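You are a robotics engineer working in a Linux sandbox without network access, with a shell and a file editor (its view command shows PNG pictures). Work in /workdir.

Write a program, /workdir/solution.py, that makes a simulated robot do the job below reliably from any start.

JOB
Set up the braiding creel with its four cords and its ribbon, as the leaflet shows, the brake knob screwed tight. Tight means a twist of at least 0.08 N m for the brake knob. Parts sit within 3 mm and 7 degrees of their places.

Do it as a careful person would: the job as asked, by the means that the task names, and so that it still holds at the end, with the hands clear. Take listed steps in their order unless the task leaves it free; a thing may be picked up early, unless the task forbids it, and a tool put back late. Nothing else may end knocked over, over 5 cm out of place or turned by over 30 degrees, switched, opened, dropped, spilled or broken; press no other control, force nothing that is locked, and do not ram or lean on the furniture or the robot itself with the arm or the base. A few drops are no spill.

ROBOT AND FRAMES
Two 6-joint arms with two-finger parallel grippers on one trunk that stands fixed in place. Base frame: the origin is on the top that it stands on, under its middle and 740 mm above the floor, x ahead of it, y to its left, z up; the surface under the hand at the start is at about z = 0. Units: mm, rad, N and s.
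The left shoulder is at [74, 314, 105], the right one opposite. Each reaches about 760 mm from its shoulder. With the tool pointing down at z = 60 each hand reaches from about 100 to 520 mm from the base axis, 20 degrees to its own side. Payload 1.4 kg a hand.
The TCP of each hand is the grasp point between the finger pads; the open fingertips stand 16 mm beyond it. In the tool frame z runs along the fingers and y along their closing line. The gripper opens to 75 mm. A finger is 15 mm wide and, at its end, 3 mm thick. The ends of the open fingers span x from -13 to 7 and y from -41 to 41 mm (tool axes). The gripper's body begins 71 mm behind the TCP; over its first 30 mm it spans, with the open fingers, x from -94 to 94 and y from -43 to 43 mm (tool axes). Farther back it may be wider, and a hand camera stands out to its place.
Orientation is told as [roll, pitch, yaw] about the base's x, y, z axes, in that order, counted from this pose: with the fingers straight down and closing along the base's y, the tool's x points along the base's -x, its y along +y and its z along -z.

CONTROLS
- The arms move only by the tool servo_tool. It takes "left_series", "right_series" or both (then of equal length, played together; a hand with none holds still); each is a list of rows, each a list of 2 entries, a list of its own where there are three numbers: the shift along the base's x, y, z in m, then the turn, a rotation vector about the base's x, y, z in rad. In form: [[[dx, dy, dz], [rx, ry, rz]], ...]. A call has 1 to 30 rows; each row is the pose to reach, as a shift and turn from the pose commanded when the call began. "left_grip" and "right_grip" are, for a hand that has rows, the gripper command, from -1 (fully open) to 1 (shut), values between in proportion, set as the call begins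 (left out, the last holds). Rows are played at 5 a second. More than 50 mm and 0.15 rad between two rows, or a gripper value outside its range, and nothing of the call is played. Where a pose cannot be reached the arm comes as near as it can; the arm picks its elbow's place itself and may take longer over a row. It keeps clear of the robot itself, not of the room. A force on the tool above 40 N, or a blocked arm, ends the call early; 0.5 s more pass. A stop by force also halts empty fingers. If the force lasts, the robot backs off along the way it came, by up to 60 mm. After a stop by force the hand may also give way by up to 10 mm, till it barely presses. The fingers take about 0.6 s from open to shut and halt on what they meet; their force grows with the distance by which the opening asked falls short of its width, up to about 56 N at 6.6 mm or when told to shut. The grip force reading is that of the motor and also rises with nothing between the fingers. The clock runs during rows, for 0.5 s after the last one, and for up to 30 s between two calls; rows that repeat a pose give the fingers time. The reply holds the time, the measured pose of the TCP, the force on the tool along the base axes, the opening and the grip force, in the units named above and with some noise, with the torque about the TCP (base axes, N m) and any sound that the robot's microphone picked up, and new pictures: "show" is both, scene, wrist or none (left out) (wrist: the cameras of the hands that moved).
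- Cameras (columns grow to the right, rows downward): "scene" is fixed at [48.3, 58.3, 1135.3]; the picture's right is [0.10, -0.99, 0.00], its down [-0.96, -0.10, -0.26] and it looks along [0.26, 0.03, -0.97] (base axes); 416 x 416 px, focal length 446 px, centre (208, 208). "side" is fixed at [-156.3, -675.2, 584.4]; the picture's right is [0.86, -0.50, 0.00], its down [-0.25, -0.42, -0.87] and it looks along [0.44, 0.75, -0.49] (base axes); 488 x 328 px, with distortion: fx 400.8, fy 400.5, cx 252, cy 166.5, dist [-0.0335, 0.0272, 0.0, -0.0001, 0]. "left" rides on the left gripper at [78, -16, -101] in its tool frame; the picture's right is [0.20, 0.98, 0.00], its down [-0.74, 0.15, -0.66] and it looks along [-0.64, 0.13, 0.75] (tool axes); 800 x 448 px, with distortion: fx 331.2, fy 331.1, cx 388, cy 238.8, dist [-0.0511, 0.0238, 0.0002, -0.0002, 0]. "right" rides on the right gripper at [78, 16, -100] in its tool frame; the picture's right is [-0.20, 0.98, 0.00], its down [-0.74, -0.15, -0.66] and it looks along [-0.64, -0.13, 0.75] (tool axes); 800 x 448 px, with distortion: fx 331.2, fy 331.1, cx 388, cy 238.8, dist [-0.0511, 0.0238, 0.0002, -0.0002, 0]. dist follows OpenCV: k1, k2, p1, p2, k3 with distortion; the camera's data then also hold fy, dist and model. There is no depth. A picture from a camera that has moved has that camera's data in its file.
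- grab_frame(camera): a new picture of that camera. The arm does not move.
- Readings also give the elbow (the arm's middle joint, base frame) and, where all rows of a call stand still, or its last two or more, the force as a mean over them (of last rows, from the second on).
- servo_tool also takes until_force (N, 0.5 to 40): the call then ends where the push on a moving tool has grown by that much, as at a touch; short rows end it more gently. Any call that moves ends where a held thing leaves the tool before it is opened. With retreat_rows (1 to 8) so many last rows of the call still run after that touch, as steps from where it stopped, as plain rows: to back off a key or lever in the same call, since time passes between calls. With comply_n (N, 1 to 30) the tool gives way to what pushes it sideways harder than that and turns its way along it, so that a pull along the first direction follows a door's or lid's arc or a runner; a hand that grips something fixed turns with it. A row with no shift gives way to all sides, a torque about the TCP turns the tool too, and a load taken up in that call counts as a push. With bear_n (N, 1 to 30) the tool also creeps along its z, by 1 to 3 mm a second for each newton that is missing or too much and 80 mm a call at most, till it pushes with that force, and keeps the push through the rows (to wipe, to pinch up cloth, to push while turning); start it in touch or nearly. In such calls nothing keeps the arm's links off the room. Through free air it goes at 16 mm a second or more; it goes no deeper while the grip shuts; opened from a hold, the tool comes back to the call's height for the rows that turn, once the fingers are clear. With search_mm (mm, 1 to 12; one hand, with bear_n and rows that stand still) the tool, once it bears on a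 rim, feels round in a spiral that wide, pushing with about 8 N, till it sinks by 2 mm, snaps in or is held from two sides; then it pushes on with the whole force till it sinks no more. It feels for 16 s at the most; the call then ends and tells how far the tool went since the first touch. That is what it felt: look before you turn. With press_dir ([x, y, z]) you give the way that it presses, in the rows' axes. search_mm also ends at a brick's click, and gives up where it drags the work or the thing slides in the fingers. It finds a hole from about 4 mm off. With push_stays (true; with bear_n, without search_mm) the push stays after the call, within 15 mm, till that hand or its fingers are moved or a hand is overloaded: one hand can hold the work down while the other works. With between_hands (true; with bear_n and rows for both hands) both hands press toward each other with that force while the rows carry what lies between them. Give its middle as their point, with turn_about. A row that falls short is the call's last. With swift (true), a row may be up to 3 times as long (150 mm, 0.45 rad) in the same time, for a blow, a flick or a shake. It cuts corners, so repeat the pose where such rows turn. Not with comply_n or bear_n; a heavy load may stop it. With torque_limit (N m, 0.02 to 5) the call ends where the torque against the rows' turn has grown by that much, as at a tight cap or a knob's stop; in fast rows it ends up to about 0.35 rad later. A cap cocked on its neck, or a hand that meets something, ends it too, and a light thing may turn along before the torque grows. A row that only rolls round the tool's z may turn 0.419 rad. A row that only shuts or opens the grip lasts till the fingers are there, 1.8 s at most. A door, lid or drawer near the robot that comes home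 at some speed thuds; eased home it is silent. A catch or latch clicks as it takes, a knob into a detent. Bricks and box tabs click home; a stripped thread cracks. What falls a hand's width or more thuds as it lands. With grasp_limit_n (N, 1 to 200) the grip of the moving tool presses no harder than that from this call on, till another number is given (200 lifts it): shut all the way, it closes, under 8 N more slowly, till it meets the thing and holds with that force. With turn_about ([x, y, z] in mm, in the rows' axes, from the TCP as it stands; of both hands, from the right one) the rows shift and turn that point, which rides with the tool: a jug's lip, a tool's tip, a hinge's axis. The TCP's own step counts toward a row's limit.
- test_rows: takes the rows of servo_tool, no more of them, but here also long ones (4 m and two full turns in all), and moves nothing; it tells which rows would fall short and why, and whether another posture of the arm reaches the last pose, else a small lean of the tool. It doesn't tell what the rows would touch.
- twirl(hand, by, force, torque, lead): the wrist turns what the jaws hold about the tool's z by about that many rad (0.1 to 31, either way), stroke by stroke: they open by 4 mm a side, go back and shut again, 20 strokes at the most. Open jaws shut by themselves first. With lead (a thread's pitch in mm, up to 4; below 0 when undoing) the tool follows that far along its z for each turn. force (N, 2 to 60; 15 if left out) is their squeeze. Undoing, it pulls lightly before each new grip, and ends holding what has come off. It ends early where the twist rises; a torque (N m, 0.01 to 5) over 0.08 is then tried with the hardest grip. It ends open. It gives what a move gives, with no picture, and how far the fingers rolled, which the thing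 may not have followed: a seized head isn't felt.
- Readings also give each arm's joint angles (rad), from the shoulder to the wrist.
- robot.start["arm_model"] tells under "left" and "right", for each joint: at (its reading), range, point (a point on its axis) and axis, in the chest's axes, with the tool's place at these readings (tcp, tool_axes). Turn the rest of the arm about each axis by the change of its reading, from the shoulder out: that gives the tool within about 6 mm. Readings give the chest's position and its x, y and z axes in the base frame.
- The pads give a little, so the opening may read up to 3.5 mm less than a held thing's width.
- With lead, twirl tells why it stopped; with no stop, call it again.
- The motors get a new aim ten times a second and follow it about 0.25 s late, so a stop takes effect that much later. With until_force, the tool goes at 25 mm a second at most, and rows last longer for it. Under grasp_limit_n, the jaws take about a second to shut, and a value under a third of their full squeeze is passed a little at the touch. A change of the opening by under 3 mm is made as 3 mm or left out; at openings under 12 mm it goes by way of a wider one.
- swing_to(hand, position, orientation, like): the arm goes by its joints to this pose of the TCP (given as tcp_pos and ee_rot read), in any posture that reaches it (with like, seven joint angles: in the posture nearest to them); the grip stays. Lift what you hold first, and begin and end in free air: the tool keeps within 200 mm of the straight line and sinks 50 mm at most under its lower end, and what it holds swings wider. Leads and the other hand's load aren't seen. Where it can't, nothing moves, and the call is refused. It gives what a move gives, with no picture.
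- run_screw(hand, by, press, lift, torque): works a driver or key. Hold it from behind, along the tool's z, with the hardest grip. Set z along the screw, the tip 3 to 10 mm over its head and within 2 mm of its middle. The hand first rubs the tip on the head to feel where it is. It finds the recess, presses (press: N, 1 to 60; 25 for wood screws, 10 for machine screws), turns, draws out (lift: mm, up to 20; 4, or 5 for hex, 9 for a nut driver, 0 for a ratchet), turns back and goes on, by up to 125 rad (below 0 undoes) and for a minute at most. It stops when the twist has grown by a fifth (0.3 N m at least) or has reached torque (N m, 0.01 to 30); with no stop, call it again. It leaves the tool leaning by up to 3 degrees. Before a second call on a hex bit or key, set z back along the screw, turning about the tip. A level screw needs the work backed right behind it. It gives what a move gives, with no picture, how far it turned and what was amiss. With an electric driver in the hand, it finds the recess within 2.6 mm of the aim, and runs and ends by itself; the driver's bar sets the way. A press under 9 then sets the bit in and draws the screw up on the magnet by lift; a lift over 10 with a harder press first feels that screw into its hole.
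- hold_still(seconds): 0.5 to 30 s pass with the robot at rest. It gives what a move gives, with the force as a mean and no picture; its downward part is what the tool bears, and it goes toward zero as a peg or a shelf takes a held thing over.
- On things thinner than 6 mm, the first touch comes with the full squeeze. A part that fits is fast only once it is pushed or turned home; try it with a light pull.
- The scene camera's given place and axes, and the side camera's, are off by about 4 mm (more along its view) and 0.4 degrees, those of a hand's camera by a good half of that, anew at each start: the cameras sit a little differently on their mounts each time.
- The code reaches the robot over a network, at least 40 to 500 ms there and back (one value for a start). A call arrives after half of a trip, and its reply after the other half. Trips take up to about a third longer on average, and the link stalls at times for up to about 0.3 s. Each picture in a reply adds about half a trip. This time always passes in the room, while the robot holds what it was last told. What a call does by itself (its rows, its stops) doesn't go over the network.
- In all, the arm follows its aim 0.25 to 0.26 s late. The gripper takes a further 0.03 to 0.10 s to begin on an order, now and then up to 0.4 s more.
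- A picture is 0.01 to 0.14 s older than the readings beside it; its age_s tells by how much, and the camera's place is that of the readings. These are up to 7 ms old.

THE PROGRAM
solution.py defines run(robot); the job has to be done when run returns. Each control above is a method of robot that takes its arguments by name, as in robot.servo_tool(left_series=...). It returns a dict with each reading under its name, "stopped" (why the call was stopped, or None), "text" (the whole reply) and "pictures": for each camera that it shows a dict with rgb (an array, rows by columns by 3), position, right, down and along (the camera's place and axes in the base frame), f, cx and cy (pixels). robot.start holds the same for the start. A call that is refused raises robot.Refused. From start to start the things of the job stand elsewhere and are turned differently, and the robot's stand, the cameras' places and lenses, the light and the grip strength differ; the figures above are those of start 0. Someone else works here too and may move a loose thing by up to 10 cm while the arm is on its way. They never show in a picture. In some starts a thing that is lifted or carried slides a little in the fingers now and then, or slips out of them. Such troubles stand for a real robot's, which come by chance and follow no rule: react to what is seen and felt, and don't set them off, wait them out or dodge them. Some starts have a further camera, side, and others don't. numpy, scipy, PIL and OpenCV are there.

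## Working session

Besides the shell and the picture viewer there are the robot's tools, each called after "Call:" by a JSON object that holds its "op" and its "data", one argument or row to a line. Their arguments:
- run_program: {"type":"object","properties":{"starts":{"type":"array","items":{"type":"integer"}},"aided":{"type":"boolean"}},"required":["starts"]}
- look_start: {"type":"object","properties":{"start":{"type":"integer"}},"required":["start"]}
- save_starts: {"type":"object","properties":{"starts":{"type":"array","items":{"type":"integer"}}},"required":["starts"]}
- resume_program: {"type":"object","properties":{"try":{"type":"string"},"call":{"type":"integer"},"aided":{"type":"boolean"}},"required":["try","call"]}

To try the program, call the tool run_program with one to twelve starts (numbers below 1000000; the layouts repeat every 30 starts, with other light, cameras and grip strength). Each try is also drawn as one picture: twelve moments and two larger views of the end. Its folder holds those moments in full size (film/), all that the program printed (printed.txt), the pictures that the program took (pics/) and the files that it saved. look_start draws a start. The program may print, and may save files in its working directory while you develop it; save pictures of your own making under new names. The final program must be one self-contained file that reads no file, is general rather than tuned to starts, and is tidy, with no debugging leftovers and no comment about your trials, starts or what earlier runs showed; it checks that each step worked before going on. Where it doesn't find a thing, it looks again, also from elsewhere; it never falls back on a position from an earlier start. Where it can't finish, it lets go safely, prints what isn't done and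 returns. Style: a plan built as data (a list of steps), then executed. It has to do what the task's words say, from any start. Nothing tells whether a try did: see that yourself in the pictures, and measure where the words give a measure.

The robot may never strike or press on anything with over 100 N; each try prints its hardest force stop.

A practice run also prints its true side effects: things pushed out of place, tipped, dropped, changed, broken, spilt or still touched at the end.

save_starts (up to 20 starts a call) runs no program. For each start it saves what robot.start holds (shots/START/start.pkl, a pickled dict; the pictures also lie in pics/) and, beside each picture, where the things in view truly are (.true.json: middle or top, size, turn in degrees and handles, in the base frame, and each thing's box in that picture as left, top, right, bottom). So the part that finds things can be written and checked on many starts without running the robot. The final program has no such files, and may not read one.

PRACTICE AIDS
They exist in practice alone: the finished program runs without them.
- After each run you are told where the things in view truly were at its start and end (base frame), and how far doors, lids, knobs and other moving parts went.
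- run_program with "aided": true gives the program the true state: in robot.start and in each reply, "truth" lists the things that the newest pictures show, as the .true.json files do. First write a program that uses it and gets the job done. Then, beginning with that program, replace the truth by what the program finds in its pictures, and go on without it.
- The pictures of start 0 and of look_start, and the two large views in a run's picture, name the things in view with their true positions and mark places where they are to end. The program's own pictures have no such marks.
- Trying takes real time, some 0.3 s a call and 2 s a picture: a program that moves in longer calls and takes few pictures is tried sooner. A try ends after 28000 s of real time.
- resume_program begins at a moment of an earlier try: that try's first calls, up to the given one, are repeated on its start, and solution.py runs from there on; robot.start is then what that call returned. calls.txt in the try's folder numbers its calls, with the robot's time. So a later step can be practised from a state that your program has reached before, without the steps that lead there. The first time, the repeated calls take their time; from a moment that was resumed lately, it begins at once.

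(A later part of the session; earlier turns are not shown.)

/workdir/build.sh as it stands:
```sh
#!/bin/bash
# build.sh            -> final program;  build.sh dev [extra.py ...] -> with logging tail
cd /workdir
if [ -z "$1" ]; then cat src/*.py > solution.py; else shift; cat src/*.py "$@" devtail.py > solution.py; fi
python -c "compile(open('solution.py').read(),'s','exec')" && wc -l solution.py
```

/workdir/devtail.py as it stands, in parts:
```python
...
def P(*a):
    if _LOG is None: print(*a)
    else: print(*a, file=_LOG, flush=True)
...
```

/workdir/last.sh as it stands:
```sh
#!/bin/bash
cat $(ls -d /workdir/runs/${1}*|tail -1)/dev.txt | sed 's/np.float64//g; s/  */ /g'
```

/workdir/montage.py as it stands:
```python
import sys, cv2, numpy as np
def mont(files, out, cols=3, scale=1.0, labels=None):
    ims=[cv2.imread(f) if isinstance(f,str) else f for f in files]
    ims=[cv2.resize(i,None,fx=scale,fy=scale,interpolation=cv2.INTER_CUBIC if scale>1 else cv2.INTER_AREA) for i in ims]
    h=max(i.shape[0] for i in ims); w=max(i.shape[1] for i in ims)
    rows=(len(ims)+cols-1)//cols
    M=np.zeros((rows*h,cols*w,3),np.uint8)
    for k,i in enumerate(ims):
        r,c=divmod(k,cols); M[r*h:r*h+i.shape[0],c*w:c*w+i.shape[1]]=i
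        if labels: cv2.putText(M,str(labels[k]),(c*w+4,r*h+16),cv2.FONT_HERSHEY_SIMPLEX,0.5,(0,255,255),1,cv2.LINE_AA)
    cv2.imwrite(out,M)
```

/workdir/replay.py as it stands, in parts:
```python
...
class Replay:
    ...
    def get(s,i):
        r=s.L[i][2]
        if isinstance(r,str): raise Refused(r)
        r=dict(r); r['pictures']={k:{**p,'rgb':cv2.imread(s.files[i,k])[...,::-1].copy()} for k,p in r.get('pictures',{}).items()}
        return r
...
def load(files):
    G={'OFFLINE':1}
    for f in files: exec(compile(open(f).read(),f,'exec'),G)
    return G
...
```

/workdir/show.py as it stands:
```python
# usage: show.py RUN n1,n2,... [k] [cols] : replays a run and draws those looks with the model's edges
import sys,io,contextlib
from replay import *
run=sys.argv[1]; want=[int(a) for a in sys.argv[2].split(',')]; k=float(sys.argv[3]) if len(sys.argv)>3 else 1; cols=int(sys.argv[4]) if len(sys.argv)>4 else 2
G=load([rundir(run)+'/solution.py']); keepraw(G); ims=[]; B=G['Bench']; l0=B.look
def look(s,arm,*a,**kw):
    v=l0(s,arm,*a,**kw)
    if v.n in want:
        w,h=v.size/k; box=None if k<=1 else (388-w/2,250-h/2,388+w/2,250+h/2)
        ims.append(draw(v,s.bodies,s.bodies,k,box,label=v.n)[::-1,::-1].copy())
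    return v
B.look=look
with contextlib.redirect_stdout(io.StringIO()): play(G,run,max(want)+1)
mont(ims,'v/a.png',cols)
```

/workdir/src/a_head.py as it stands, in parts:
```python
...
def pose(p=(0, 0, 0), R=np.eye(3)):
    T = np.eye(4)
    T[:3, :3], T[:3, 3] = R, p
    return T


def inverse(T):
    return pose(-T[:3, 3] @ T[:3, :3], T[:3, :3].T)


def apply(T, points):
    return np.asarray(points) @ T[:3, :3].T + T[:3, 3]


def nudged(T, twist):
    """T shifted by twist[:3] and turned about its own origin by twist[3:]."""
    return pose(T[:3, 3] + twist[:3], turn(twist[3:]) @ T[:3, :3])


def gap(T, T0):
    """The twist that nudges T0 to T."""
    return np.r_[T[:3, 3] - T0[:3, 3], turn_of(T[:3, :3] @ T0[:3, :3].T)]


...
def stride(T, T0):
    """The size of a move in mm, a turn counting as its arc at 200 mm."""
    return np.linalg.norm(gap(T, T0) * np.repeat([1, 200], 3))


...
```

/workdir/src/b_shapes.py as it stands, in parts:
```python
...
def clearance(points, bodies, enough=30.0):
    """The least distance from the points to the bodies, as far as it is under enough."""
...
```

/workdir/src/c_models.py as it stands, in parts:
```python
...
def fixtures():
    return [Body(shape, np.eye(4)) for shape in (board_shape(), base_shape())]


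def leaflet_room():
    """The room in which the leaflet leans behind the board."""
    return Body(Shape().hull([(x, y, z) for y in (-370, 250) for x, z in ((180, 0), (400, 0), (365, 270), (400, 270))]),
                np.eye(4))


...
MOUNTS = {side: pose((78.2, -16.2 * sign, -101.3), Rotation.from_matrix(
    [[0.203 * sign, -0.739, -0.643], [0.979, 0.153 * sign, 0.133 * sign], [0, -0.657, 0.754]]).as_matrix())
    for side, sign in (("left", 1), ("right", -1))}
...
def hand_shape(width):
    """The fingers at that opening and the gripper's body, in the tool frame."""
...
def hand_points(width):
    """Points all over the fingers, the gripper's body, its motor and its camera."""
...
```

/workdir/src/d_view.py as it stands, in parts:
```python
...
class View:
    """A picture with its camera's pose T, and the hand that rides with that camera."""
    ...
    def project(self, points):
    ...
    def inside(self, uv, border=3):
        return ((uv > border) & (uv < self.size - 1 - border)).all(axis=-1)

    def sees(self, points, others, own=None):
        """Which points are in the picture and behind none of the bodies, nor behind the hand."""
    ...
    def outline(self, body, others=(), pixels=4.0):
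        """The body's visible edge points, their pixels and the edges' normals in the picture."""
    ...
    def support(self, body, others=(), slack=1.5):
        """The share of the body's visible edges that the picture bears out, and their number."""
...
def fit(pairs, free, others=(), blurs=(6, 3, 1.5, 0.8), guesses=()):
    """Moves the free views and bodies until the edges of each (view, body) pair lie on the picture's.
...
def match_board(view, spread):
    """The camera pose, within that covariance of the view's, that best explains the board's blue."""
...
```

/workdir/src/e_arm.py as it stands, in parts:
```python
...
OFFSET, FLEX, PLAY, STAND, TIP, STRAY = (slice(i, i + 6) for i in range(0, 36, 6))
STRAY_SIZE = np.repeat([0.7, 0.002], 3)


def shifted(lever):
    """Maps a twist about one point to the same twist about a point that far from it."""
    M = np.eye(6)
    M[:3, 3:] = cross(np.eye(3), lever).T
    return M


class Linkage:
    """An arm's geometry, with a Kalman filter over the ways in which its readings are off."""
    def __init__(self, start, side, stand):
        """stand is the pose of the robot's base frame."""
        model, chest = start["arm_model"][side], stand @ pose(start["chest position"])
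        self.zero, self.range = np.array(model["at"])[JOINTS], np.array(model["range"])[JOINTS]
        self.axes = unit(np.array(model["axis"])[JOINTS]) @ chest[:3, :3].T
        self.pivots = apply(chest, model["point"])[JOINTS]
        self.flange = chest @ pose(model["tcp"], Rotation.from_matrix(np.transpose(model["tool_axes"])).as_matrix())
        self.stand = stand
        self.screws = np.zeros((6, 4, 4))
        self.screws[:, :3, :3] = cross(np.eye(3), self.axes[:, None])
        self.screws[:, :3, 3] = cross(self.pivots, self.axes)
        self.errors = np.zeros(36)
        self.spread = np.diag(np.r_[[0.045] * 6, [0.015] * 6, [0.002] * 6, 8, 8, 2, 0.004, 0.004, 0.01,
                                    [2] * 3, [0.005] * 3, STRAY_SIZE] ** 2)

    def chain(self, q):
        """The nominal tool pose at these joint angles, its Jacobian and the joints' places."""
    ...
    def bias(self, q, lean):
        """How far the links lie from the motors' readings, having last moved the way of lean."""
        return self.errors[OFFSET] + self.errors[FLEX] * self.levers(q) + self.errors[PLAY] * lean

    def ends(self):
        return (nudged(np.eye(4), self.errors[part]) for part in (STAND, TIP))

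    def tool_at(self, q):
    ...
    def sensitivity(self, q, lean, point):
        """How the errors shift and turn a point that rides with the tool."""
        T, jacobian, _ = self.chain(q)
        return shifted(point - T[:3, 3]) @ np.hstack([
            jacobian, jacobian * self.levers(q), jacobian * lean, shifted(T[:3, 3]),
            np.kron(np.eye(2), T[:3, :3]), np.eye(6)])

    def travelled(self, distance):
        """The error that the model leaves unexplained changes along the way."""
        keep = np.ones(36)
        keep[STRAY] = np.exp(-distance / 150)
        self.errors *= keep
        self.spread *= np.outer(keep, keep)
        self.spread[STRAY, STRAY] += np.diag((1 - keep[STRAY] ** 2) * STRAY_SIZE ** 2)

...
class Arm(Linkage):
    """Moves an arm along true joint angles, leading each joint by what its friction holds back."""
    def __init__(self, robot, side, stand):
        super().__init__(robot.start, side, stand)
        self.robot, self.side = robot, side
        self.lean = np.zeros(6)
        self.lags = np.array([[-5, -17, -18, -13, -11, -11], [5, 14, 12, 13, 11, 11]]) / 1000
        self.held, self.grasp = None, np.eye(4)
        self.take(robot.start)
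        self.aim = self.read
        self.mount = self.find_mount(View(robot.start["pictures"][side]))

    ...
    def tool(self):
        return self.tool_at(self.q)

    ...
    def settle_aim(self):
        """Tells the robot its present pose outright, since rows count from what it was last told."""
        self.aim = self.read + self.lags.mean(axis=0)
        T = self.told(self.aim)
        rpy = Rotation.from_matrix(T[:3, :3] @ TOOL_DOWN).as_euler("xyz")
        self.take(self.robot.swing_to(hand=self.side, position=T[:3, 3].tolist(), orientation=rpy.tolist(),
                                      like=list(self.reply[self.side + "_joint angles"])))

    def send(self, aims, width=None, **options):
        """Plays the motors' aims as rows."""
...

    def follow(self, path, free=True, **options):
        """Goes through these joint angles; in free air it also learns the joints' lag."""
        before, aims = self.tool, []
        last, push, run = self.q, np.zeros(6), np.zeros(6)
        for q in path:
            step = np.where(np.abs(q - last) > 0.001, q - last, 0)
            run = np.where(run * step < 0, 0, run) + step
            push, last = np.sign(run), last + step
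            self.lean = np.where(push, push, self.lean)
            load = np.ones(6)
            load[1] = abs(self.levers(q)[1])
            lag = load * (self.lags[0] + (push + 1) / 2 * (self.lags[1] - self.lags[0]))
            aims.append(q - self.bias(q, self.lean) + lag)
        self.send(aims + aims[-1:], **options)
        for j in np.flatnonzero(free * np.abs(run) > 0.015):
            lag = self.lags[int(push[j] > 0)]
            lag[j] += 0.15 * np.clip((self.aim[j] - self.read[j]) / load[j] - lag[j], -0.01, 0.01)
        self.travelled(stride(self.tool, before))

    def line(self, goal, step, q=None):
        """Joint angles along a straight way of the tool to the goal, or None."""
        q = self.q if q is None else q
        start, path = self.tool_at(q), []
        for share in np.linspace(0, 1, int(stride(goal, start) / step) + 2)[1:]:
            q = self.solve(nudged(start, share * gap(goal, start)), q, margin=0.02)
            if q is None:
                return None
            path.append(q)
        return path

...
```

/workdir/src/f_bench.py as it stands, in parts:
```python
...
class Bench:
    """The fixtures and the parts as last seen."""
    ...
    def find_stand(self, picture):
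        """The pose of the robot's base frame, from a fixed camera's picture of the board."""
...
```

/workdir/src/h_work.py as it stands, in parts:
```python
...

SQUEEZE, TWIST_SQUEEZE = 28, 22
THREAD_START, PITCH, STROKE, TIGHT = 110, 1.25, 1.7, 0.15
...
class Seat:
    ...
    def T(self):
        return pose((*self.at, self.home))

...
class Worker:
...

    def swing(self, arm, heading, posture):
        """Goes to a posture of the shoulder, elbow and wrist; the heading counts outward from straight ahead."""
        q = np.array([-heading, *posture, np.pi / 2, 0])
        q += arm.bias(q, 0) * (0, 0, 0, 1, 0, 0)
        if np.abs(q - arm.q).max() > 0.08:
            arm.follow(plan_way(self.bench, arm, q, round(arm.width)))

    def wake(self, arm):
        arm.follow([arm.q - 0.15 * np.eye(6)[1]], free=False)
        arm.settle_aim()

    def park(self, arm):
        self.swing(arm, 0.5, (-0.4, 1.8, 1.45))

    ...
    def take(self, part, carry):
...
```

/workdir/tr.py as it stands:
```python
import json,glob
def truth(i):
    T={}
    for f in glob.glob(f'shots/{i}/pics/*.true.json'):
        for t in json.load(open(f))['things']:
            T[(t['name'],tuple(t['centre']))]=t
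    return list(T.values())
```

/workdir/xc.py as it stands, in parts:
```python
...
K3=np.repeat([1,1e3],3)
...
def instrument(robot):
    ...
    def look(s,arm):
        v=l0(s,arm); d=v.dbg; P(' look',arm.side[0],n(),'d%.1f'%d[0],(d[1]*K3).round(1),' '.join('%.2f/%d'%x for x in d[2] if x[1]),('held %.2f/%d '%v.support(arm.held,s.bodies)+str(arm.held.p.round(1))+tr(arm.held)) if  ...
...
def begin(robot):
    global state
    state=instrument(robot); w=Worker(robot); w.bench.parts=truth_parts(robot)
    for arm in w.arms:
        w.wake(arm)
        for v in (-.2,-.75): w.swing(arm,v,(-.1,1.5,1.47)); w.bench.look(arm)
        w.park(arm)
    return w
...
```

```bash
cd /workdir; cat > t25.py <<'E'
import pickle,numpy as np
D=pickle.load(open('v/lag.pkl','rb'))
R=[d for d in D if d[0]=='019left'][:46]
for d in R: print('F' if d[1] else '-','%4.0f %2.0f |'%(d[5],d[6]),' | '.join('%5.0f %3.0f'%(d[2][j]*1e3,d[3][j]*1e3) for j in range(6)),'g%.1f'%d[4][1])
E
python t25.py
```

```text
F    1  7 |     2   3 |   -16 -33 |     0  -0 |    -4 -16 |    -2 -11 |     2   9 g1.1
F    3  3 |     0   2 |   -16 -26 |    21  14 |   -22 -14 |    -1  -7 |    -3  -6 g1.1
F    4  2 |     2   3 |   -11 -29 |    26  20 |   -23 -18 |     3  11 |     3   8 g1.1
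F    1  2 |     0  -1 |   -11 -30 |     8  16 |    -5 -16 |     0   2 |    -3 -13 g1.1
F    0  3 |     0  -1 |   -10 -30 |     3  16 |    -3 -16 |     0   2 |    -4 -13 g1.1
F    0  3 |     0  -1 |   -10 -30 |     3  16 |    -3 -16 |     0   2 |    -4 -13 g1.1
-    4  2 |     0   0 |   -13 -20 |    36  17 |   -33 -20 |     0   1 |    -3 -10 g1.1
-  332 20 |     3  -3 |   -48 -21 |    60  13 |   141  28 |    -2  18 |  1666  43 g1.1
-  333 20 |    37   4 |    48  20 |   -60 -23 |  -142 -50 |  -122  -0 | -1666 -17 g1.0
-  338 20 |    64  19 |   -21 -21 |    25  12 |   128   5 |  -141 -52 | -1645 -16 g1.1
-  577 20 |  -104  -6 |   -40 -21 |    49  15 |   145   6 |    -1 -11 |  3303   8 g1.1
-  340 20 |    42   5 |    41  11 |   -54 -15 |  -145 -12 |  -120  -8 | -1667 -17 g1.1
-  340 20 |    58   5 |   -30 -19 |    31   7 |   123  16 |  -143  -5 | -1651 -18 g1.1
-  577 20 |   -99  -4 |   -40 -22 |    50  11 |   145  10 |    -1 -10 |  3304  10 g1.1
-  341 20 |    42   3 |    39  12 |   -56 -19 |  -145 -10 |  -120  -9 | -1667 -15 g1.1
-  339 20 |    56   5 |   -29 -28 |    31  16 |   125   6 |  -143  -8 | -1649 -19 g1.1
-  579 20 |   -98  -5 |   -40 -23 |    49  12 |   145  11 |    -1  -8 |  3304  15 g1.1
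-  339 20 |    42   4 |    39  10 |   -51 -17 |  -145 -16 |  -120  -7 | -1668 -20 g1.1
-  340 20 |    57   6 |   -30 -22 |    31  10 |   123  11 |  -143 -12 | -1655 -17 g1.1
-  578 20 |   -99  -5 |   -40 -21 |    50  12 |   144   6 |    -1 -13 |  3302   9 g1.1
-  339 20 |    43   2 |    39  10 |   -49 -13 |  -147 -12 |  -119 -13 | -1664 -23 g1.1
-  341 20 |    56   4 |   -32 -26 |    37  17 |   122   6 |  -147  -4 | -1657 -18 g1.1
-  578 20 |   -99  -2 |   -40 -24 |    50  13 |   145   8 |    -1  -8 |  3303  17 g1.1
-  341 20 |    43   2 |    39  11 |   -49 -17 |  -147 -10 |  -119 -11 | -1668 -17 g1.1
-  339 20 |    55   2 |   -31 -21 |    33   8 |   123  15 |  -144 -10 | -1652 -21 g1.1
-  577 20 |  -101  -2 |   -40 -21 |    50  10 |   145  14 |    -1  -9 |  3302  15 g1.1
-  340 20 |    43   2 |    38  13 |   -51 -19 |  -145  -8 |  -119 -12 | -1663 -18 g1.1
-  340 20 |    56   2 |   -30 -27 |    33  16 |   126   7 |  -146 -10 | -1652 -18 g1.1
-  578 20 |  -102  -2 |   -40 -25 |    49  14 |   144   8 |    -1  -8 |  3302  17 g1.1
-  340 20 |    44   4 |    39  13 |   -53 -22 |  -144  -4 |  -119  -9 | -1662 -17 g1.1
-  340 20 |    56   5 |   -31 -24 |    34  10 |   129  14 |  -142  -3 | -1651 -17 g1.1
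-  576 20 |  -101  -4 |   -40 -22 |    49   7 |   144  13 |    -1 -11 |  3302   8 g1.1
-  340 20 |    43   2 |    39   9 |   -55 -18 |  -144  -9 |  -119 -11 | -1667 -20 g1.1
-  340 20 |    55   3 |   -35 -25 |    35  10 |   124  13 |  -144  -8 | -1655 -18 g1.1
-  576 20 |  -100  -4 |   -40 -23 |    49  13 |   144   5 |    -1 -12 |  3302   7 g1.1
-  340 20 |    43   2 |    39   8 |   -52 -15 |  -145 -11 |  -119 -13 | -1669 -22 g1.1
-  341 20 |    56   4 |   -36 -21 |    36   7 |   122  15 |  -147  -4 | -1657 -17 g1.1
-  577 20 |   -99  -3 |   -39 -22 |    49   9 |   144   5 |    -2  -9 |  3305  14 g1.1
-  340 20 |    44   3 |    38  12 |   -50 -17 |  -146 -10 |  -119 -11 | -1663 -18 g1.1
-  340 20 |    56   3 |   -31 -25 |    34  16 |   124   8 |  -144  -5 | -1653 -20 g1.1
-  578 20 |  -100  -2 |   -39 -26 |    49  14 |   144   8 |    -1 -10 |  3302  14 g1.1
-  337 20 |    44   5 |    39  14 |   -50 -20 |  -146   7 |  -119 -10 | -1664 -28 g1.1
-  336 20 |    58   3 |   -29 -22 |    34  12 |   140  16 |  -143  -3 | -1663 -50 g1.1
-   35  7 |    -1  -2 |    13  17 |  -157 -17 |   144  11 |     0   2 |    -1  -9 g1.1
F  608 14 |  -924   0 |   264  17 |  -198 -17 |  -346 -12 |   159   7 |  1586  12 g1.4
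F    1  4 |     6   9 |    -8 -32 |     5  15 |    -3 -15 |     0   3 |     0   2 g1.4
```

```bash
cd /workdir; python - <<'E'
import re
s=open('src/e_arm.py').read()
s=s.replace('''        self.errors = np.zeros(36)
        self.spread = np.diag(np.r_[[0.045] * 6, [0.015] * 6, [0.002] * 6, 8, 8, 2, 0.004, 0.004, 0.01,
                                    [2] * 3, [0.005] * 3, STRAY_SIZE] ** 2)
''','''        self.errors = np.zeros(36)
        self.errors[PLAY] = -0.001
        self.spread = np.diag(np.r_[[0.045] * 6, [0.015] * 6, [0.0015] * 6, 18, 12, 6, [0.015] * 3,
                                    [2] * 3, [0.005] * 3, STRAY_SIZE] ** 2)
''')
s=s.replace('''        return (nudged(np.eye(4), self.errors[part]) for part in (STAND, TIP))
''','''        """The errors of the shoulder's place and of the tool's on the wrist."""
        shoulder = pose(self.pivots[1])
        return nudged(shoulder, self.errors[STAND]) @ inverse(shoulder), nudged(np.eye(4), self.errors[TIP])
''')
s=s.replace("jacobian * lean, shifted(T[:3, 3]),","jacobian * lean, shifted(T[:3, 3] - self.pivots[1]),")
s=s.replace('''STRAY_SIZE = np.repeat([0.7, 0.002], 3)
''','''STRAY_SIZE = np.repeat([0.7, 0.002], 3)
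FRICTION = np.array([[4, 3, 12, 9, 11, 13], [0, 11, 0, 14, 8, 0]]) / 1000       # plain, and for each unit of lever
DROOP = np.array([[0, 3, -3, 0, 0, 0], [0, -5, 0, -16, -21, -25]]) / 1000
''')
s=s.replace('''        self.lags = np.array([[-5, -17, -18, -13, -11, -11], [5, 14, 12, 13, 11, 11]]) / 1000
''','''        self.trim = np.zeros((2, 6))
''')
s=s.replace("self.aim = self.read + self.lags.mean(axis=0)","self.aim = self.read + self.lag(self.q, np.zeros(6))")
a=s.index("    def follow(self, path"); b=s.index("    def line(self, goal")
s=s[:a]+'''    def lag(self, q, push):
        """How far each motor's aim has to lead it when pushed that way (-1, 0 or 1)."""
        levers = self.levers(q)
        return (DROOP[0] + DROOP[1] * levers + push * (FRICTION[0] + FRICTION[1] * np.abs(levers))
                + (self.trim[0] * (1 - push) + self.trim[1] * (1 + push)) / 2)

    def follow(self, path, free=True, **options):
        """Goes through these joint angles; in free air it also learns the joints' lag."""
        before, aims = self.tool, []
        last, run = self.q, np.zeros(6)
        for q in path:
            step = np.where(np.abs(q - last) > 0.001, q - last, 0)
            run, last = np.where(run * step < 0, 0, run) + step, last + step
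            self.lean = np.where(run, np.sign(run), self.lean)
            aims.append(q - self.bias(q, self.lean) + self.lag(q, np.sign(run)))
        self.send(aims + aims[-1:], **options)
        surprise = self.aim - self.read - self.lag(last, np.sign(run))
        for j in np.flatnonzero(free * np.abs(run) > 0.015):
            self.trim[int(run[j] > 0), j] += 0.25 * np.clip(surprise[j], -0.008, 0.008)
        self.travelled(stride(self.tool, before))

'''+s[b:]
open('src/e_arm.py','w').write(s)
E
cat > t26.py <<'E'
from dev import *
import sys
S=pickle.load(open('shots/0/start.pkl','rb'))
L=Linkage(S,'left',np.eye(4))
for post in ((-.1,1.5,1.47),(-.4,1.8,1.45),(-.6,1.9,1.47),(-.8,2.1,1.47),(-1,2.3,1.47),(-.3,1.5,1.47),(-.5,1.6,1.47),(-.3,1.75,1.47),(.2,1.25,1.47),(.2,1.45,1.47),(0,1.6,1.47),(-.7,1.8,1.47),(-.9,2.0,1.47)):
    q=np.array([0,*post,np.pi/2,0]); T=L.chain(q)[0]; C=T@MOUNTS['left']; print(post,T[:3,3].round(),'tilt %.0f'%np.degrees(np.arctan2(T[0,2],-T[2,2])),'cam',C[:3,3].round(),'low',apply(T,hand_points(75))[:,2].min().round())
for i in range(30):
    t=[t for t in truth(i) if t['name']=='creel base'][0]; print(t['centre'][:2],end=' ')
print(L.axes[0], Linkage(S,'right',np.eye(4)).axes[0],L.zero)
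E
python t26.py
```

```text
(-0.1, 1.5, 1.47) [307. 300. 225.] tilt 16 cam [204. 284. 302.] low 209.0
(-0.4, 1.8, 1.45) [235. 300. 206.] tilt 17 cam [131. 284. 281.] low 190.0
(-0.6, 1.9, 1.47) [197. 300. 206.] tilt 21 cam [ 88. 284. 272.] low 190.0
(-0.8, 2.1, 1.47) [157. 300. 173.] tilt 21 cam [ 47. 284. 239.] low 156.0
(-1, 2.3, 1.47) [124. 300. 131.] tilt 21 cam [ 14. 284. 197.] low 115.0
(-0.3, 1.5, 1.47) [279. 300. 268.] tilt 27 cam [163. 284. 323.] low 251.0
(-0.5, 1.6, 1.47) [238. 300. 276.] tilt 33 cam [117. 284. 318.] low 259.0
(-0.3, 1.75, 1.47) [248. 300. 202.] tilt 13 cam [149. 284. 284.] low 186.0
(0.2, 1.25, 1.47) [378. 300. 209.] tilt 13 cam [280. 284. 291.] low 193.0
(0.2, 1.45, 1.47) [343. 300. 163.] tilt 1 cam [262. 284. 263.] low 148.0
(0, 1.6, 1.47) [300. 300. 179.] tilt 4 cam [215. 284. 275.] low 164.0
(-0.7, 1.8, 1.47) [194. 300. 246.] tilt 33 cam [ 73. 284. 289.] low 229.0
(-0.9, 2.0, 1.47) [157. 300. 208.] tilt 33 cam [ 37. 284. 251.] low 192.0
[390.0, 160.0] [340.0, 160.0] [340.0, 160.0] [375.0, 104.0] [390.0, 110.0] [390.0, 110.0] [340.0, 110.0] [340.0, 160.0] [393.0, 98.0] [390.0, 110.0] [390.0, 110.0] [390.0, 110.0] [340.0, 160.0] [390.0, 110.0] [290.0, 160.0] [390.0, 110.0] [340.0, 160.0] [340.0, 160.0] [340.0, 160.0] [390.0, 110.0] [340.0, 110.0] [390.0, 110.0] [390.0, 160.0] [390.0, 160.0] [340.0, 160.0] [341.0, 158.0] [340.0, 160.0] [390.0, 110.0] [390.0, 110.0] [389.0, 107.0] [ 0.  0. -1.] [0. 0. 1.] [-0.778  0.087  1.756  1.31   1.582 -0.765]
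```

```bash
cd /workdir; cat > t27.py <<'E'
from dev import *
S=pickle.load(open('shots/0/start.pkl','rb'))
stands=[(390,160),(340,160),(390,110),(340,110),(290,160)]
cands=[(h,p,r) for h in np.arange(-1.2,1.01,.2).round(1) for p in ((-.8,2.05),(-.4,1.8),(-.1,1.6),(.2,1.3)) for r in (-1.5,-1,-.5,0,.5,1,1.5)]
F=fixtures(); leaf=leaflet_room()
for side,ys in (('left',(0,470)),('right',(-530,0))):
    v=View(S['pictures'][side]); v.riders=[(hand_shape(75),inverse(MOUNTS[side]))]
    g=np.array([(x,y) for x in range(-170,201,30) for y in range(ys[0],ys[1]+1,30)],float)
    Q=[];B=[];ok=[]
    for h,p,r in cands:
        qs=[];bs=[];good=True
        for sx,sy in stands:
            L=Linkage(S,side,pose((-sx,-sy,0))); T=L.chain(np.array([-h,*p,1.47,np.pi/2,r]))[0]; v.T=T@MOUNTS[side]
            pts=apply(T,hand_points(75)); good&=clearance(pts,[leaf],60)>40 and pts[:,2].min()>135
            a,b=np.c_[g,g[:,0]*0+10],np.c_[g,g[:,0]*0+80]
            seen=v.sees(a,[])&v.sees(b,[])&v.inside(v.project(a),20); d=np.linalg.norm(a-v.p,axis=1)
            qs.append(seen*np.clip(330/d,0,1)**2); bs.append(sum(len(v.outline(f,F,12)[0]) for f in F))
        Q.append(np.concatenate(qs)); B.append(min(bs)); ok.append(good)
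    Q=np.array(Q); B=np.array(B); ok=np.array(ok)&(B>70); f=lambda c:(1-np.exp(-c/.9)).mean(axis=-1)
    for n in (4,5):
        pick=[0]*n
        for it in range(4):
            for k in range(n):
                rest=sum(Q[i] for j,i in enumerate(pick) if j!=k and (it or j<k))
                pick[k]=np.argmax(f(rest+Q)*ok-.002*np.array([abs(c[2]) for c in cands]))
        c=Q[pick].sum(0); cnt=(Q[pick]>0).sum(0)
        print(side,n,'%.3f'%f(c),'none %.3f one %.3f'%((cnt==0).mean(),(cnt==1).mean()),sorted((float(cands[i][0]),*cands[i][1:],int(B[i])) for i in pick))
E
python t27.py
```

```text
left 4 0.813 none 0.005 one 0.065 [(-0.0, (-0.4, 1.8), -0.5, 176), (-0.0, (-0.4, 1.8), 0.5, 136), (0.2, (-0.8, 2.05), 0, 160), (0.4, (-0.8, 2.05), -1, 123)]
left 5 0.869 none 0.002 one 0.029 [(-0.0, (-0.8, 2.05), 0, 183), (-0.0, (-0.8, 2.05), 0.5, 151), (0.2, (-0.4, 1.8), -1, 143), (0.2, (-0.4, 1.8), 0, 141), (0.4, (-0.8, 2.05), -1, 123)]
right 4 0.796 none 0.009 one 0.107 [(-0.8, (0.2, 1.3), 0, 166), (-0.6, (-0.8, 2.05), 0, 139), (-0.6, (-0.1, 1.6), 0, 139), (-0.4, (-0.8, 2.05), 0.5, 121)]
right 5 0.855 none 0.006 one 0.064 [(-0.8, (-0.8, 2.05), 0, 154), (-0.6, (-0.8, 2.05), 0.5, 172), (-0.6, (-0.4, 1.8), 0, 143), (-0.6, (0.2, 1.3), -0.5, 149), (-0.4, (0.2, 1.3), 0, 145)]
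```

```bash
cd /workdir; python - <<'E'
s=open('src/h_work.py').read()
s=s.replace('''    def swing(self, arm, heading, posture):
        """Goes to a posture of the shoulder, elbow and wrist; the heading counts outward from straight ahead."""
        q = np.array([-heading, *posture, np.pi / 2, 0])
''','''    def swing(self, arm, heading, shoulder, elbow, roll):
        """Goes to a posture with the wrist bent down; the heading counts outward from straight ahead."""
        q = np.array([-heading, shoulder, elbow, 1.47, np.pi / 2, roll])
''').replace("self.swing(arm, 0.5, (-0.4, 1.8, 1.45))","self.swing(arm, *PARKED)")
s=s.replace('''SQUEEZE, TWIST''','''PARKED = (1.2, -0.4, 1.8, 0)
OUTLOOKS = {
    "left": [(-0.5, -0.1, 1.55, 0), (0, -0.4, 1.8, 0.5), (0, -0.8, 2.05, 0), (0.4, -0.8, 2.05, -1),
             (0.2, -0.1, 1.55, -0.7), (0.3, -0.3, 1.7, 0.3)],
    "right": [(-0.8, -0.1, 1.55, 0), (-0.6, 0.2, 1.3, -0.5), (-0.3, 0.2, 1.3, 0), (-0.4, -0.4, 1.8, 0),
              (-0.8, -0.8, 2.05, 0), (-0.5, -0.8, 2.05, 0.6)]}
SQUEEZE, TWIST''')
open('src/h_work.py','w').write(s)
s=open('xc.py').read()
s=s.replace("for v in (-.2,-.75): w.swing(arm,v,(-.1,1.5,1.47)); w.bench.look(arm)","for v in OUTLOOKS[arm.side][:3]: w.swing(arm,*v); w.bench.look(arm)")
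open('xc.py','w').write(s)
E
cat > e8.py <<'E'
def main(robot):
    instrument(robot); w=Worker(robot)
    for arm in w.arms: w.wake(arm)
    for arm in w.arms:
        for v in OUTLOOKS[arm.side]: w.swing(arm,*v); w.bench.look(arm)
        w.park(arm); P((arm.errors*np.r_[[1e3]*18,np.tile(K3,3)]).round().astype(int))
    robot.grab_frame(camera='scene')
E
./build.sh dev xc.py e8.py
```

```text
1204 solution.py
```

Call:
{"op": "run_program", "data": {
  "starts": [33,34],
  "aided": true
}}

```text
start 33: the program ran to its end; ended at 64 s after 31 calls; force stops 0; side effects: none; picture: runs/022_start33/film.png
truly, at the start (base frame, mm): creel base middle [375.0, 104.0, 61.0], turned 2.0 degrees; creel spindle middle [593.0, 439.0, 10.0], turned 58.0 degrees; cord bobbin middle [458.0, 442.0, 34.0], turned 62.0 degrees; creel spindle middle [378.0, 235.0, 51.0], turned 100.0 degrees; cord bobbin middle [269.0, 429.0, 34.0], turned -82.0 degrees; creel spindle middle [543.0, 359.0, 42.0], turned 31.0 degrees; cord bobbin middle [241.0, 280.0, 34.0], turned 116.0 degrees; creel spindle middle [455.0, -14.0, 51.0], turned 14.0 degrees; cord bobbin middle [316.0, 276.0, 34.0], turned 39.0 degrees; ribbon bobbin middle [445.0, -324.0, 18.0], turned 3.0 degrees; brake disc middle [338.0, -326.0, 15.0], turned -30.0 degrees; guide comb middle [457.0, -228.0, 36.0], turned -88.0 degrees; brake knob middle [426.0, -260.0, 20.0], turned -88.0 degrees; blue work board middle [377.0, 44.0, 13.0], turned -88.0 degrees; napkin middle [325.0, 613.0, 19.0], its own corners [[330.0, 726.0, 1.0], [367.0, 634.0, 1.0], [284.0, 519.0, 1.0], [240.0, 672.0, 1.0]], 33% lying open; leaflet middle [677.0, 45.0, 133.0], turned -90.0 degrees
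truly, at the end (base frame, mm): creel base middle [375.0, 104.0, 61.0], turned 2.0 degrees; creel spindle middle [593.0, 439.0, 10.0], turned 58.0 degrees; cord bobbin middle [458.0, 442.0, 34.0], turned 62.0 degrees; creel spindle middle [378.0, 235.0, 51.0], turned 100.0 degrees; cord bobbin middle [269.0, 429.0, 34.0], turned -82.0 degrees; creel spindle middle [543.0, 359.0, 42.0], turned 31.0 degrees; cord bobbin middle [241.0, 280.0, 34.0], turned 116.0 degrees; creel spindle middle [455.0, -14.0, 51.0], turned 14.0 degrees; cord bobbin middle [316.0, 276.0, 34.0], turned 39.0 degrees; ribbon bobbin middle [445.0, -324.0, 18.0], turned 3.0 degrees; brake disc middle [338.0, -326.0, 15.0], turned -30.0 degrees; guide comb middle [457.0, -228.0, 36.0], turned -88.0 degrees; brake knob middle [426.0, -260.0, 20.0], turned -88.0 degrees; napkin middle [325.0, 613.0, 19.0], its own corners [[330.0, 726.0, 1.0], [367.0, 634.0, 1.0], [284.0, 519.0, 1.0], [240.0, 672.0, 1.0]], 33% lying open

start 34: the program ran to its end; ended at 55 s after 31 calls; force stops 0; side effects: none; picture: runs/022_start34/film.png
truly, at the start (base frame, mm): creel base middle [390.0, 110.0, 61.0], turned 0.0 degrees; creel spindle middle [516.0, 337.0, 52.0], turned 79.0 degrees; cord bobbin middle [573.0, 356.0, 25.0], turned -70.0 degrees; creel spindle middle [419.0, 192.0, 32.0], turned -39.0 degrees; cord bobbin middle [302.0, 359.0, 34.0], turned 90.0 degrees; cord bobbin middle [278.0, 219.0, 34.0], turned -176.0 degrees; creel spindle middle [500.0, 250.0, 52.0], turned -90.0 degrees; cord bobbin middle [356.0, 270.0, 34.0], turned -172.0 degrees; ribbon bobbin middle [465.0, -334.0, 18.0], turned 97.0 degrees; brake disc middle [331.0, -328.0, 15.0], turned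 76.0 degrees; guide comb middle [460.0, -225.0, 36.0], turned -90.0 degrees; brake knob middle [301.0, -185.0, 20.0], turned -61.0 degrees; blue work board middle [390.0, 50.0, 13.0], turned -90.0 degrees; napkin middle [325.0, 613.0, 19.0], its own corners [[330.0, 726.0, 1.0], [367.0, 634.0, 1.0], [285.0, 519.0, 1.0], [240.0, 672.0, 1.0]], 33% lying open; leaflet middle [671.0, 71.0, 133.0], turned -92.0 degrees; purple work board middle [550.0, 115.0, -182.0], turned -90.0 degrees
truly, at the end (base frame, mm): creel base middle [390.0, 110.0, 61.0], turned 0.0 degrees; creel spindle middle [516.0, 337.0, 52.0], turned 79.0 degrees; cord bobbin middle [573.0, 356.0, 25.0], turned -70.0 degrees; creel spindle middle [419.0, 192.0, 32.0], turned -39.0 degrees; cord bobbin middle [302.0, 359.0, 34.0], turned 90.0 degrees; creel spindle middle [558.0, 427.0, 42.0], turned -170.0 degrees; cord bobbin middle [278.0, 219.0, 34.0], turned -176.0 degrees; creel spindle middle [500.0, 250.0, 52.0], turned -90.0 degrees; cord bobbin middle [356.0, 270.0, 34.0], turned -172.0 degrees; ribbon bobbin middle [465.0, -334.0, 18.0], turned 97.0 degrees; brake disc middle [331.0, -328.0, 15.0], turned 76.0 degrees; guide comb middle [460.0, -225.0, 36.0], turned -90.0 degrees; brake knob middle [301.0, -185.0, 20.0], turned -61.0 degrees; napkin middle [325.0, 613.0, 19.0], its own corners [[330.0, 726.0, 1.0], [367.0, 634.0, 1.0], [285.0, 519.0, 1.0], [240.0, 672.0, 1.0]], 33% lying open
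```

```bash
cd /workdir; cat runs/022_start3*/dev.txt | sed 's/np.float64//g; s/  */ /g'; python show.py 022_start34 $(grep look runs/022_start34/dev.txt | sed 's/.*#\([0-9]*\).*/\1/' | paste -sd,) 0.66 3
```

```text
 look l #6 d35.7 [ -1.1 7.5 -0.9 4.5 7. -16.1] 0.88/299 0.89/365 
 look l #8 d6.9 [ 0.2 -0.7 1. -3.5 -3.9 -0.7] 0.86/244 0.80/198 
 look l #10 d3.2 [ -1.5 -1. -0.3 -3.5 -13.3 5.5] 0.81/286 0.86/293 
 look l #12 d3.5 [ 0.4 -0.7 0.3 -0.4 -5.9 -4.7] 0.92/304 0.77/81 
 look l #14 d2.4 [-0.3 -0.1 0.8 -1.7 -1.8 5.1] 0.89/235 0.80/213 
 look l #16 d2.2 [ 0.2 1.2 0.6 -3.9 -0.7 -4.2] 0.84/258 0.93/31 
[ -4 -13 1 14 -12 -18 0 28 -5 -9 1 -2 -2 -2 0 -1 0 -1 1 5 -2 -4 -9 0 0 -1 0 -5 -2 0 0 0 0 0 0 0]
 look r #19 d35.5 [-10. -9.9 33. -25.9 -75.3 117.8] 0.20/319 0.34/283 
 look r #21 d5.1 [ 1.2 -4.1 -4.3 -7.5 17.3 0.3] 0.13/263 0.37/209 
 look r #23 d4.5 [-5.8 1.7 3.4 -4.4 -6.2 -1.5] 0.19/270 0.23/279 
 look r #25 d3.4 [ 1.1 -0.2 -1.6 -1.4 3.1 3.4] 0.19/378 0.33/176 
 look r #27 d2.9 [-0.9 0. -0.6 8.3 12.3 5. ] 0.17/314 0.39/205 
 look r #29 d2.8 [-1.2 -0.5 0. 7. 1.9 1.1] 0.20/306 0.24/273 
[ 11 -72 -58 70 48 -118 0 2 -10 -3 -16 -2 1 2 -4 -3 1 -1 -12 13 10 -16 25 1 0 -1 -1 -3 11 -1 0 0 0 0 0 0]
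cpu 3 s, 31 calls
 look l #6 d35.6 [ 0.2 5.8 -1.2 12. 2.1 -40.7] 0.87/334 0.87/369 
 look l #8 d6.9 [ 0.4 -2.9 -0.1 2.6 -3.2 -6.1] 0.87/244 0.78/229 
 look l #10 d3.3 [ -5.5 -2.4 0.7 -2.3 -13.7 5.1] 0.86/290 0.86/286 
 look l #12 d3.3 [ 1.3 -0.1 -0. -4.7 -8.4 -3.1] 0.84/308 0.92/83 
 look l #14 d2.5 [-2.2 0.5 1.5 -3.3 -2.7 6.2] 0.88/301 0.82/206 
 look l #16 d2.1 [-1.9 0.5 0.9 -5.7 1. 0.4] 0.90/254 0.82/48 
[ -7 -4 -17 30 -10 -49 0 23 -8 -11 6 2 -2 -2 -1 0 -2 -2 2 0 -6 -1 -9 1 1 -2 0 -6 -4 1 0 0 0 -1 0 0]
 look r #19 d35.6 [ -58.6 12.6 -4.1 8.9 -167.6 -24.2] 0.47/309 0.43/284 
 look r #21 d5.3 [-0.1 8.3 -5.4 6.5 10. 5.4] 0.33/319 0.26/321 
 look r #23 d4.3 [ 3.5 9.2 -0.4 0.5 8.8 -1.1] 0.26/286 0.21/273 
 look r #25 d3.0 [ 4.6 -4.6 1.9 -1.4 5.4 10.3] 0.15/398 0.26/189 
 look r #27 d2.7 [-1.8 -0.3 -0.1 2.4 6.7 4.8] 0.50/368 0.42/217 
 look r #29 d2.8 [-1.5 0.5 0.4 -1. -9.9 1.1] 0.40/310 0.27/247 
[139 -29 -22 -72 140 144 0 10 4 -2 -8 3 -1 -2 0 -2 3 0 -36 -14 -3 8 -6 16 4 3 0 4 -1 1 0 0 0 0 0 0]
cpu 3 s, 31 calls
```

View /workdir/v/a.png

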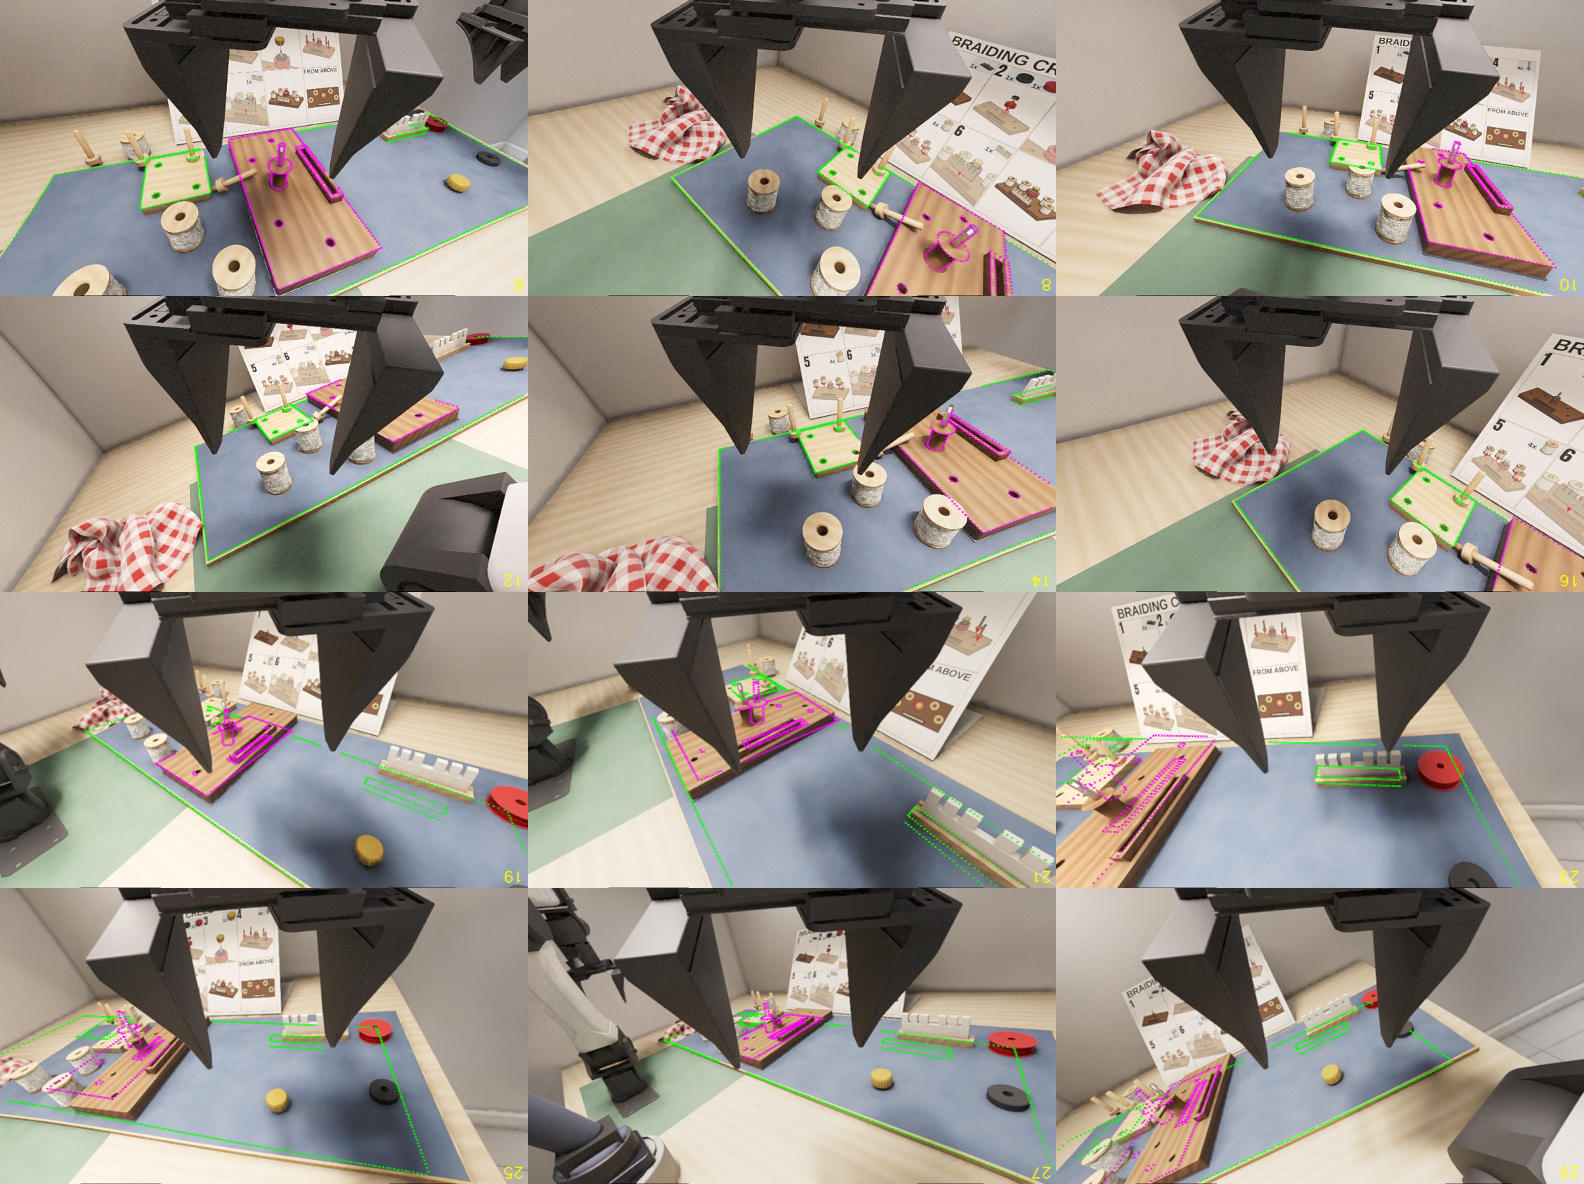

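```bash
cd /workdir; cat > t28.py <<'E'
from dev import *
import replay,time,sys
def survey_data(run):
    R=replay.Replay(run); return R
for run in sys.argv[1:]:
    R=replay.Replay(run); B=Bench(); stand,_=B.find_stand(R.start['pictures']['scene'])
    for side in ('right',):
        arm=Arm(R,side,stand)
        for i in [i for (i,c) in R.files if c==side and i]:
            arm.take(R.get(i)); v=View(arm.reply['pictures'][side]); v.T=start=arm.tool@arm.mount; v.riders=[(hand_shape(75),inverse(arm.mount))]
            H=arm.sensitivity(arm.q,arm.lean,v.p); ex=H@arm.spread@H.T; out=[]; t=time.time()
            for seed in range(8):
                v.T=start; rng=np.random.default_rng; np.random.default_rng=lambda s:rng(seed); g=match_board(v,ex); np.random.default_rng=rng
                fit([(v,b) for b in B.fixtures],{v:np.linalg.inv(ex)},B.bodies,(10,7,5,3,2,1,.7),[(v,g)])
                s=np.array([v.support(b,B.bodies) for b in B.fixtures]); out.append('%.2f'%(s[:,0]@s[:,1]/s[:,1].sum()))
            print(run,i,*out,'%.1f'%(time.time()-t),gap(v.T,start)*np.repeat([1,1e3],3))
E
python t28.py 022_start33 022_start34
```

```text
022_start33 19 0.43 0.43 0.45 0.44 0.45 0.45 0.81 0.45 3.1 [ -0.945  15.391  30.543 -15.208 -15.962  -4.619]
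022_start33 21 0.26 0.84 0.25 0.25 0.84 0.26 0.25 0.84 3.2 [-17.146  19.514  -7.729  12.898 -78.018 -46.58 ]
022_start33 23 0.34 0.37 0.37 0.35 0.38 0.39 0.35 0.35 3.1 [ -92.497  -10.121  -23.222   45.274 -145.668   -1.523]
022_start33 25 0.86 0.86 0.86 0.86 0.86 0.86 0.86 0.86 3.2 [-10.965  20.127  -7.045  12.764 -78.86  -54.261]
022_start33 27 0.83 0.83 0.83 0.83 0.83 0.83 0.83 0.83 3.0 [-17.307  21.264  -5.863  55.327 -64.29  -53.494]
022_start33 29 0.81 0.81 0.81 0.81 0.81 0.81 0.81 0.81 2.9 [-10.091  18.162  -2.314  37.174 -78.544 -48.159]
022_start34 19 0.59 0.65 0.55 0.57 0.55 0.58 0.49 0.65 3.0 [-10.29    9.887   6.964  35.485 -13.673  -7.05 ]
022_start34 21 0.81 0.81 0.81 0.81 0.81 0.81 0.81 0.81 3.0 [ -7.988   6.343  -4.445  55.368 -23.609  -9.836]
022_start34 23 0.79 0.79 0.79 0.79 0.28 0.79 0.79 0.79 3.0 [ -5.61    5.777  -2.095  42.324 -42.749  -9.936]
022_start34 25 0.85 0.85 0.85 0.85 0.85 0.85 0.85 0.85 3.1 [ -7.088   5.86   -2.134  47.627 -44.049 -12.985]
022_start34 27 0.78 0.78 0.78 0.78 0.78 0.79 0.78 0.79 3.1 [-10.919   4.976  -0.36   66.82  -23.416  -1.573]
022_start34 29 0.82 0.82 0.82 0.82 0.82 0.82 0.82 0.82 3.2 [-10.009   5.929   1.308  54.347 -48.964  -1.15 ]
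```

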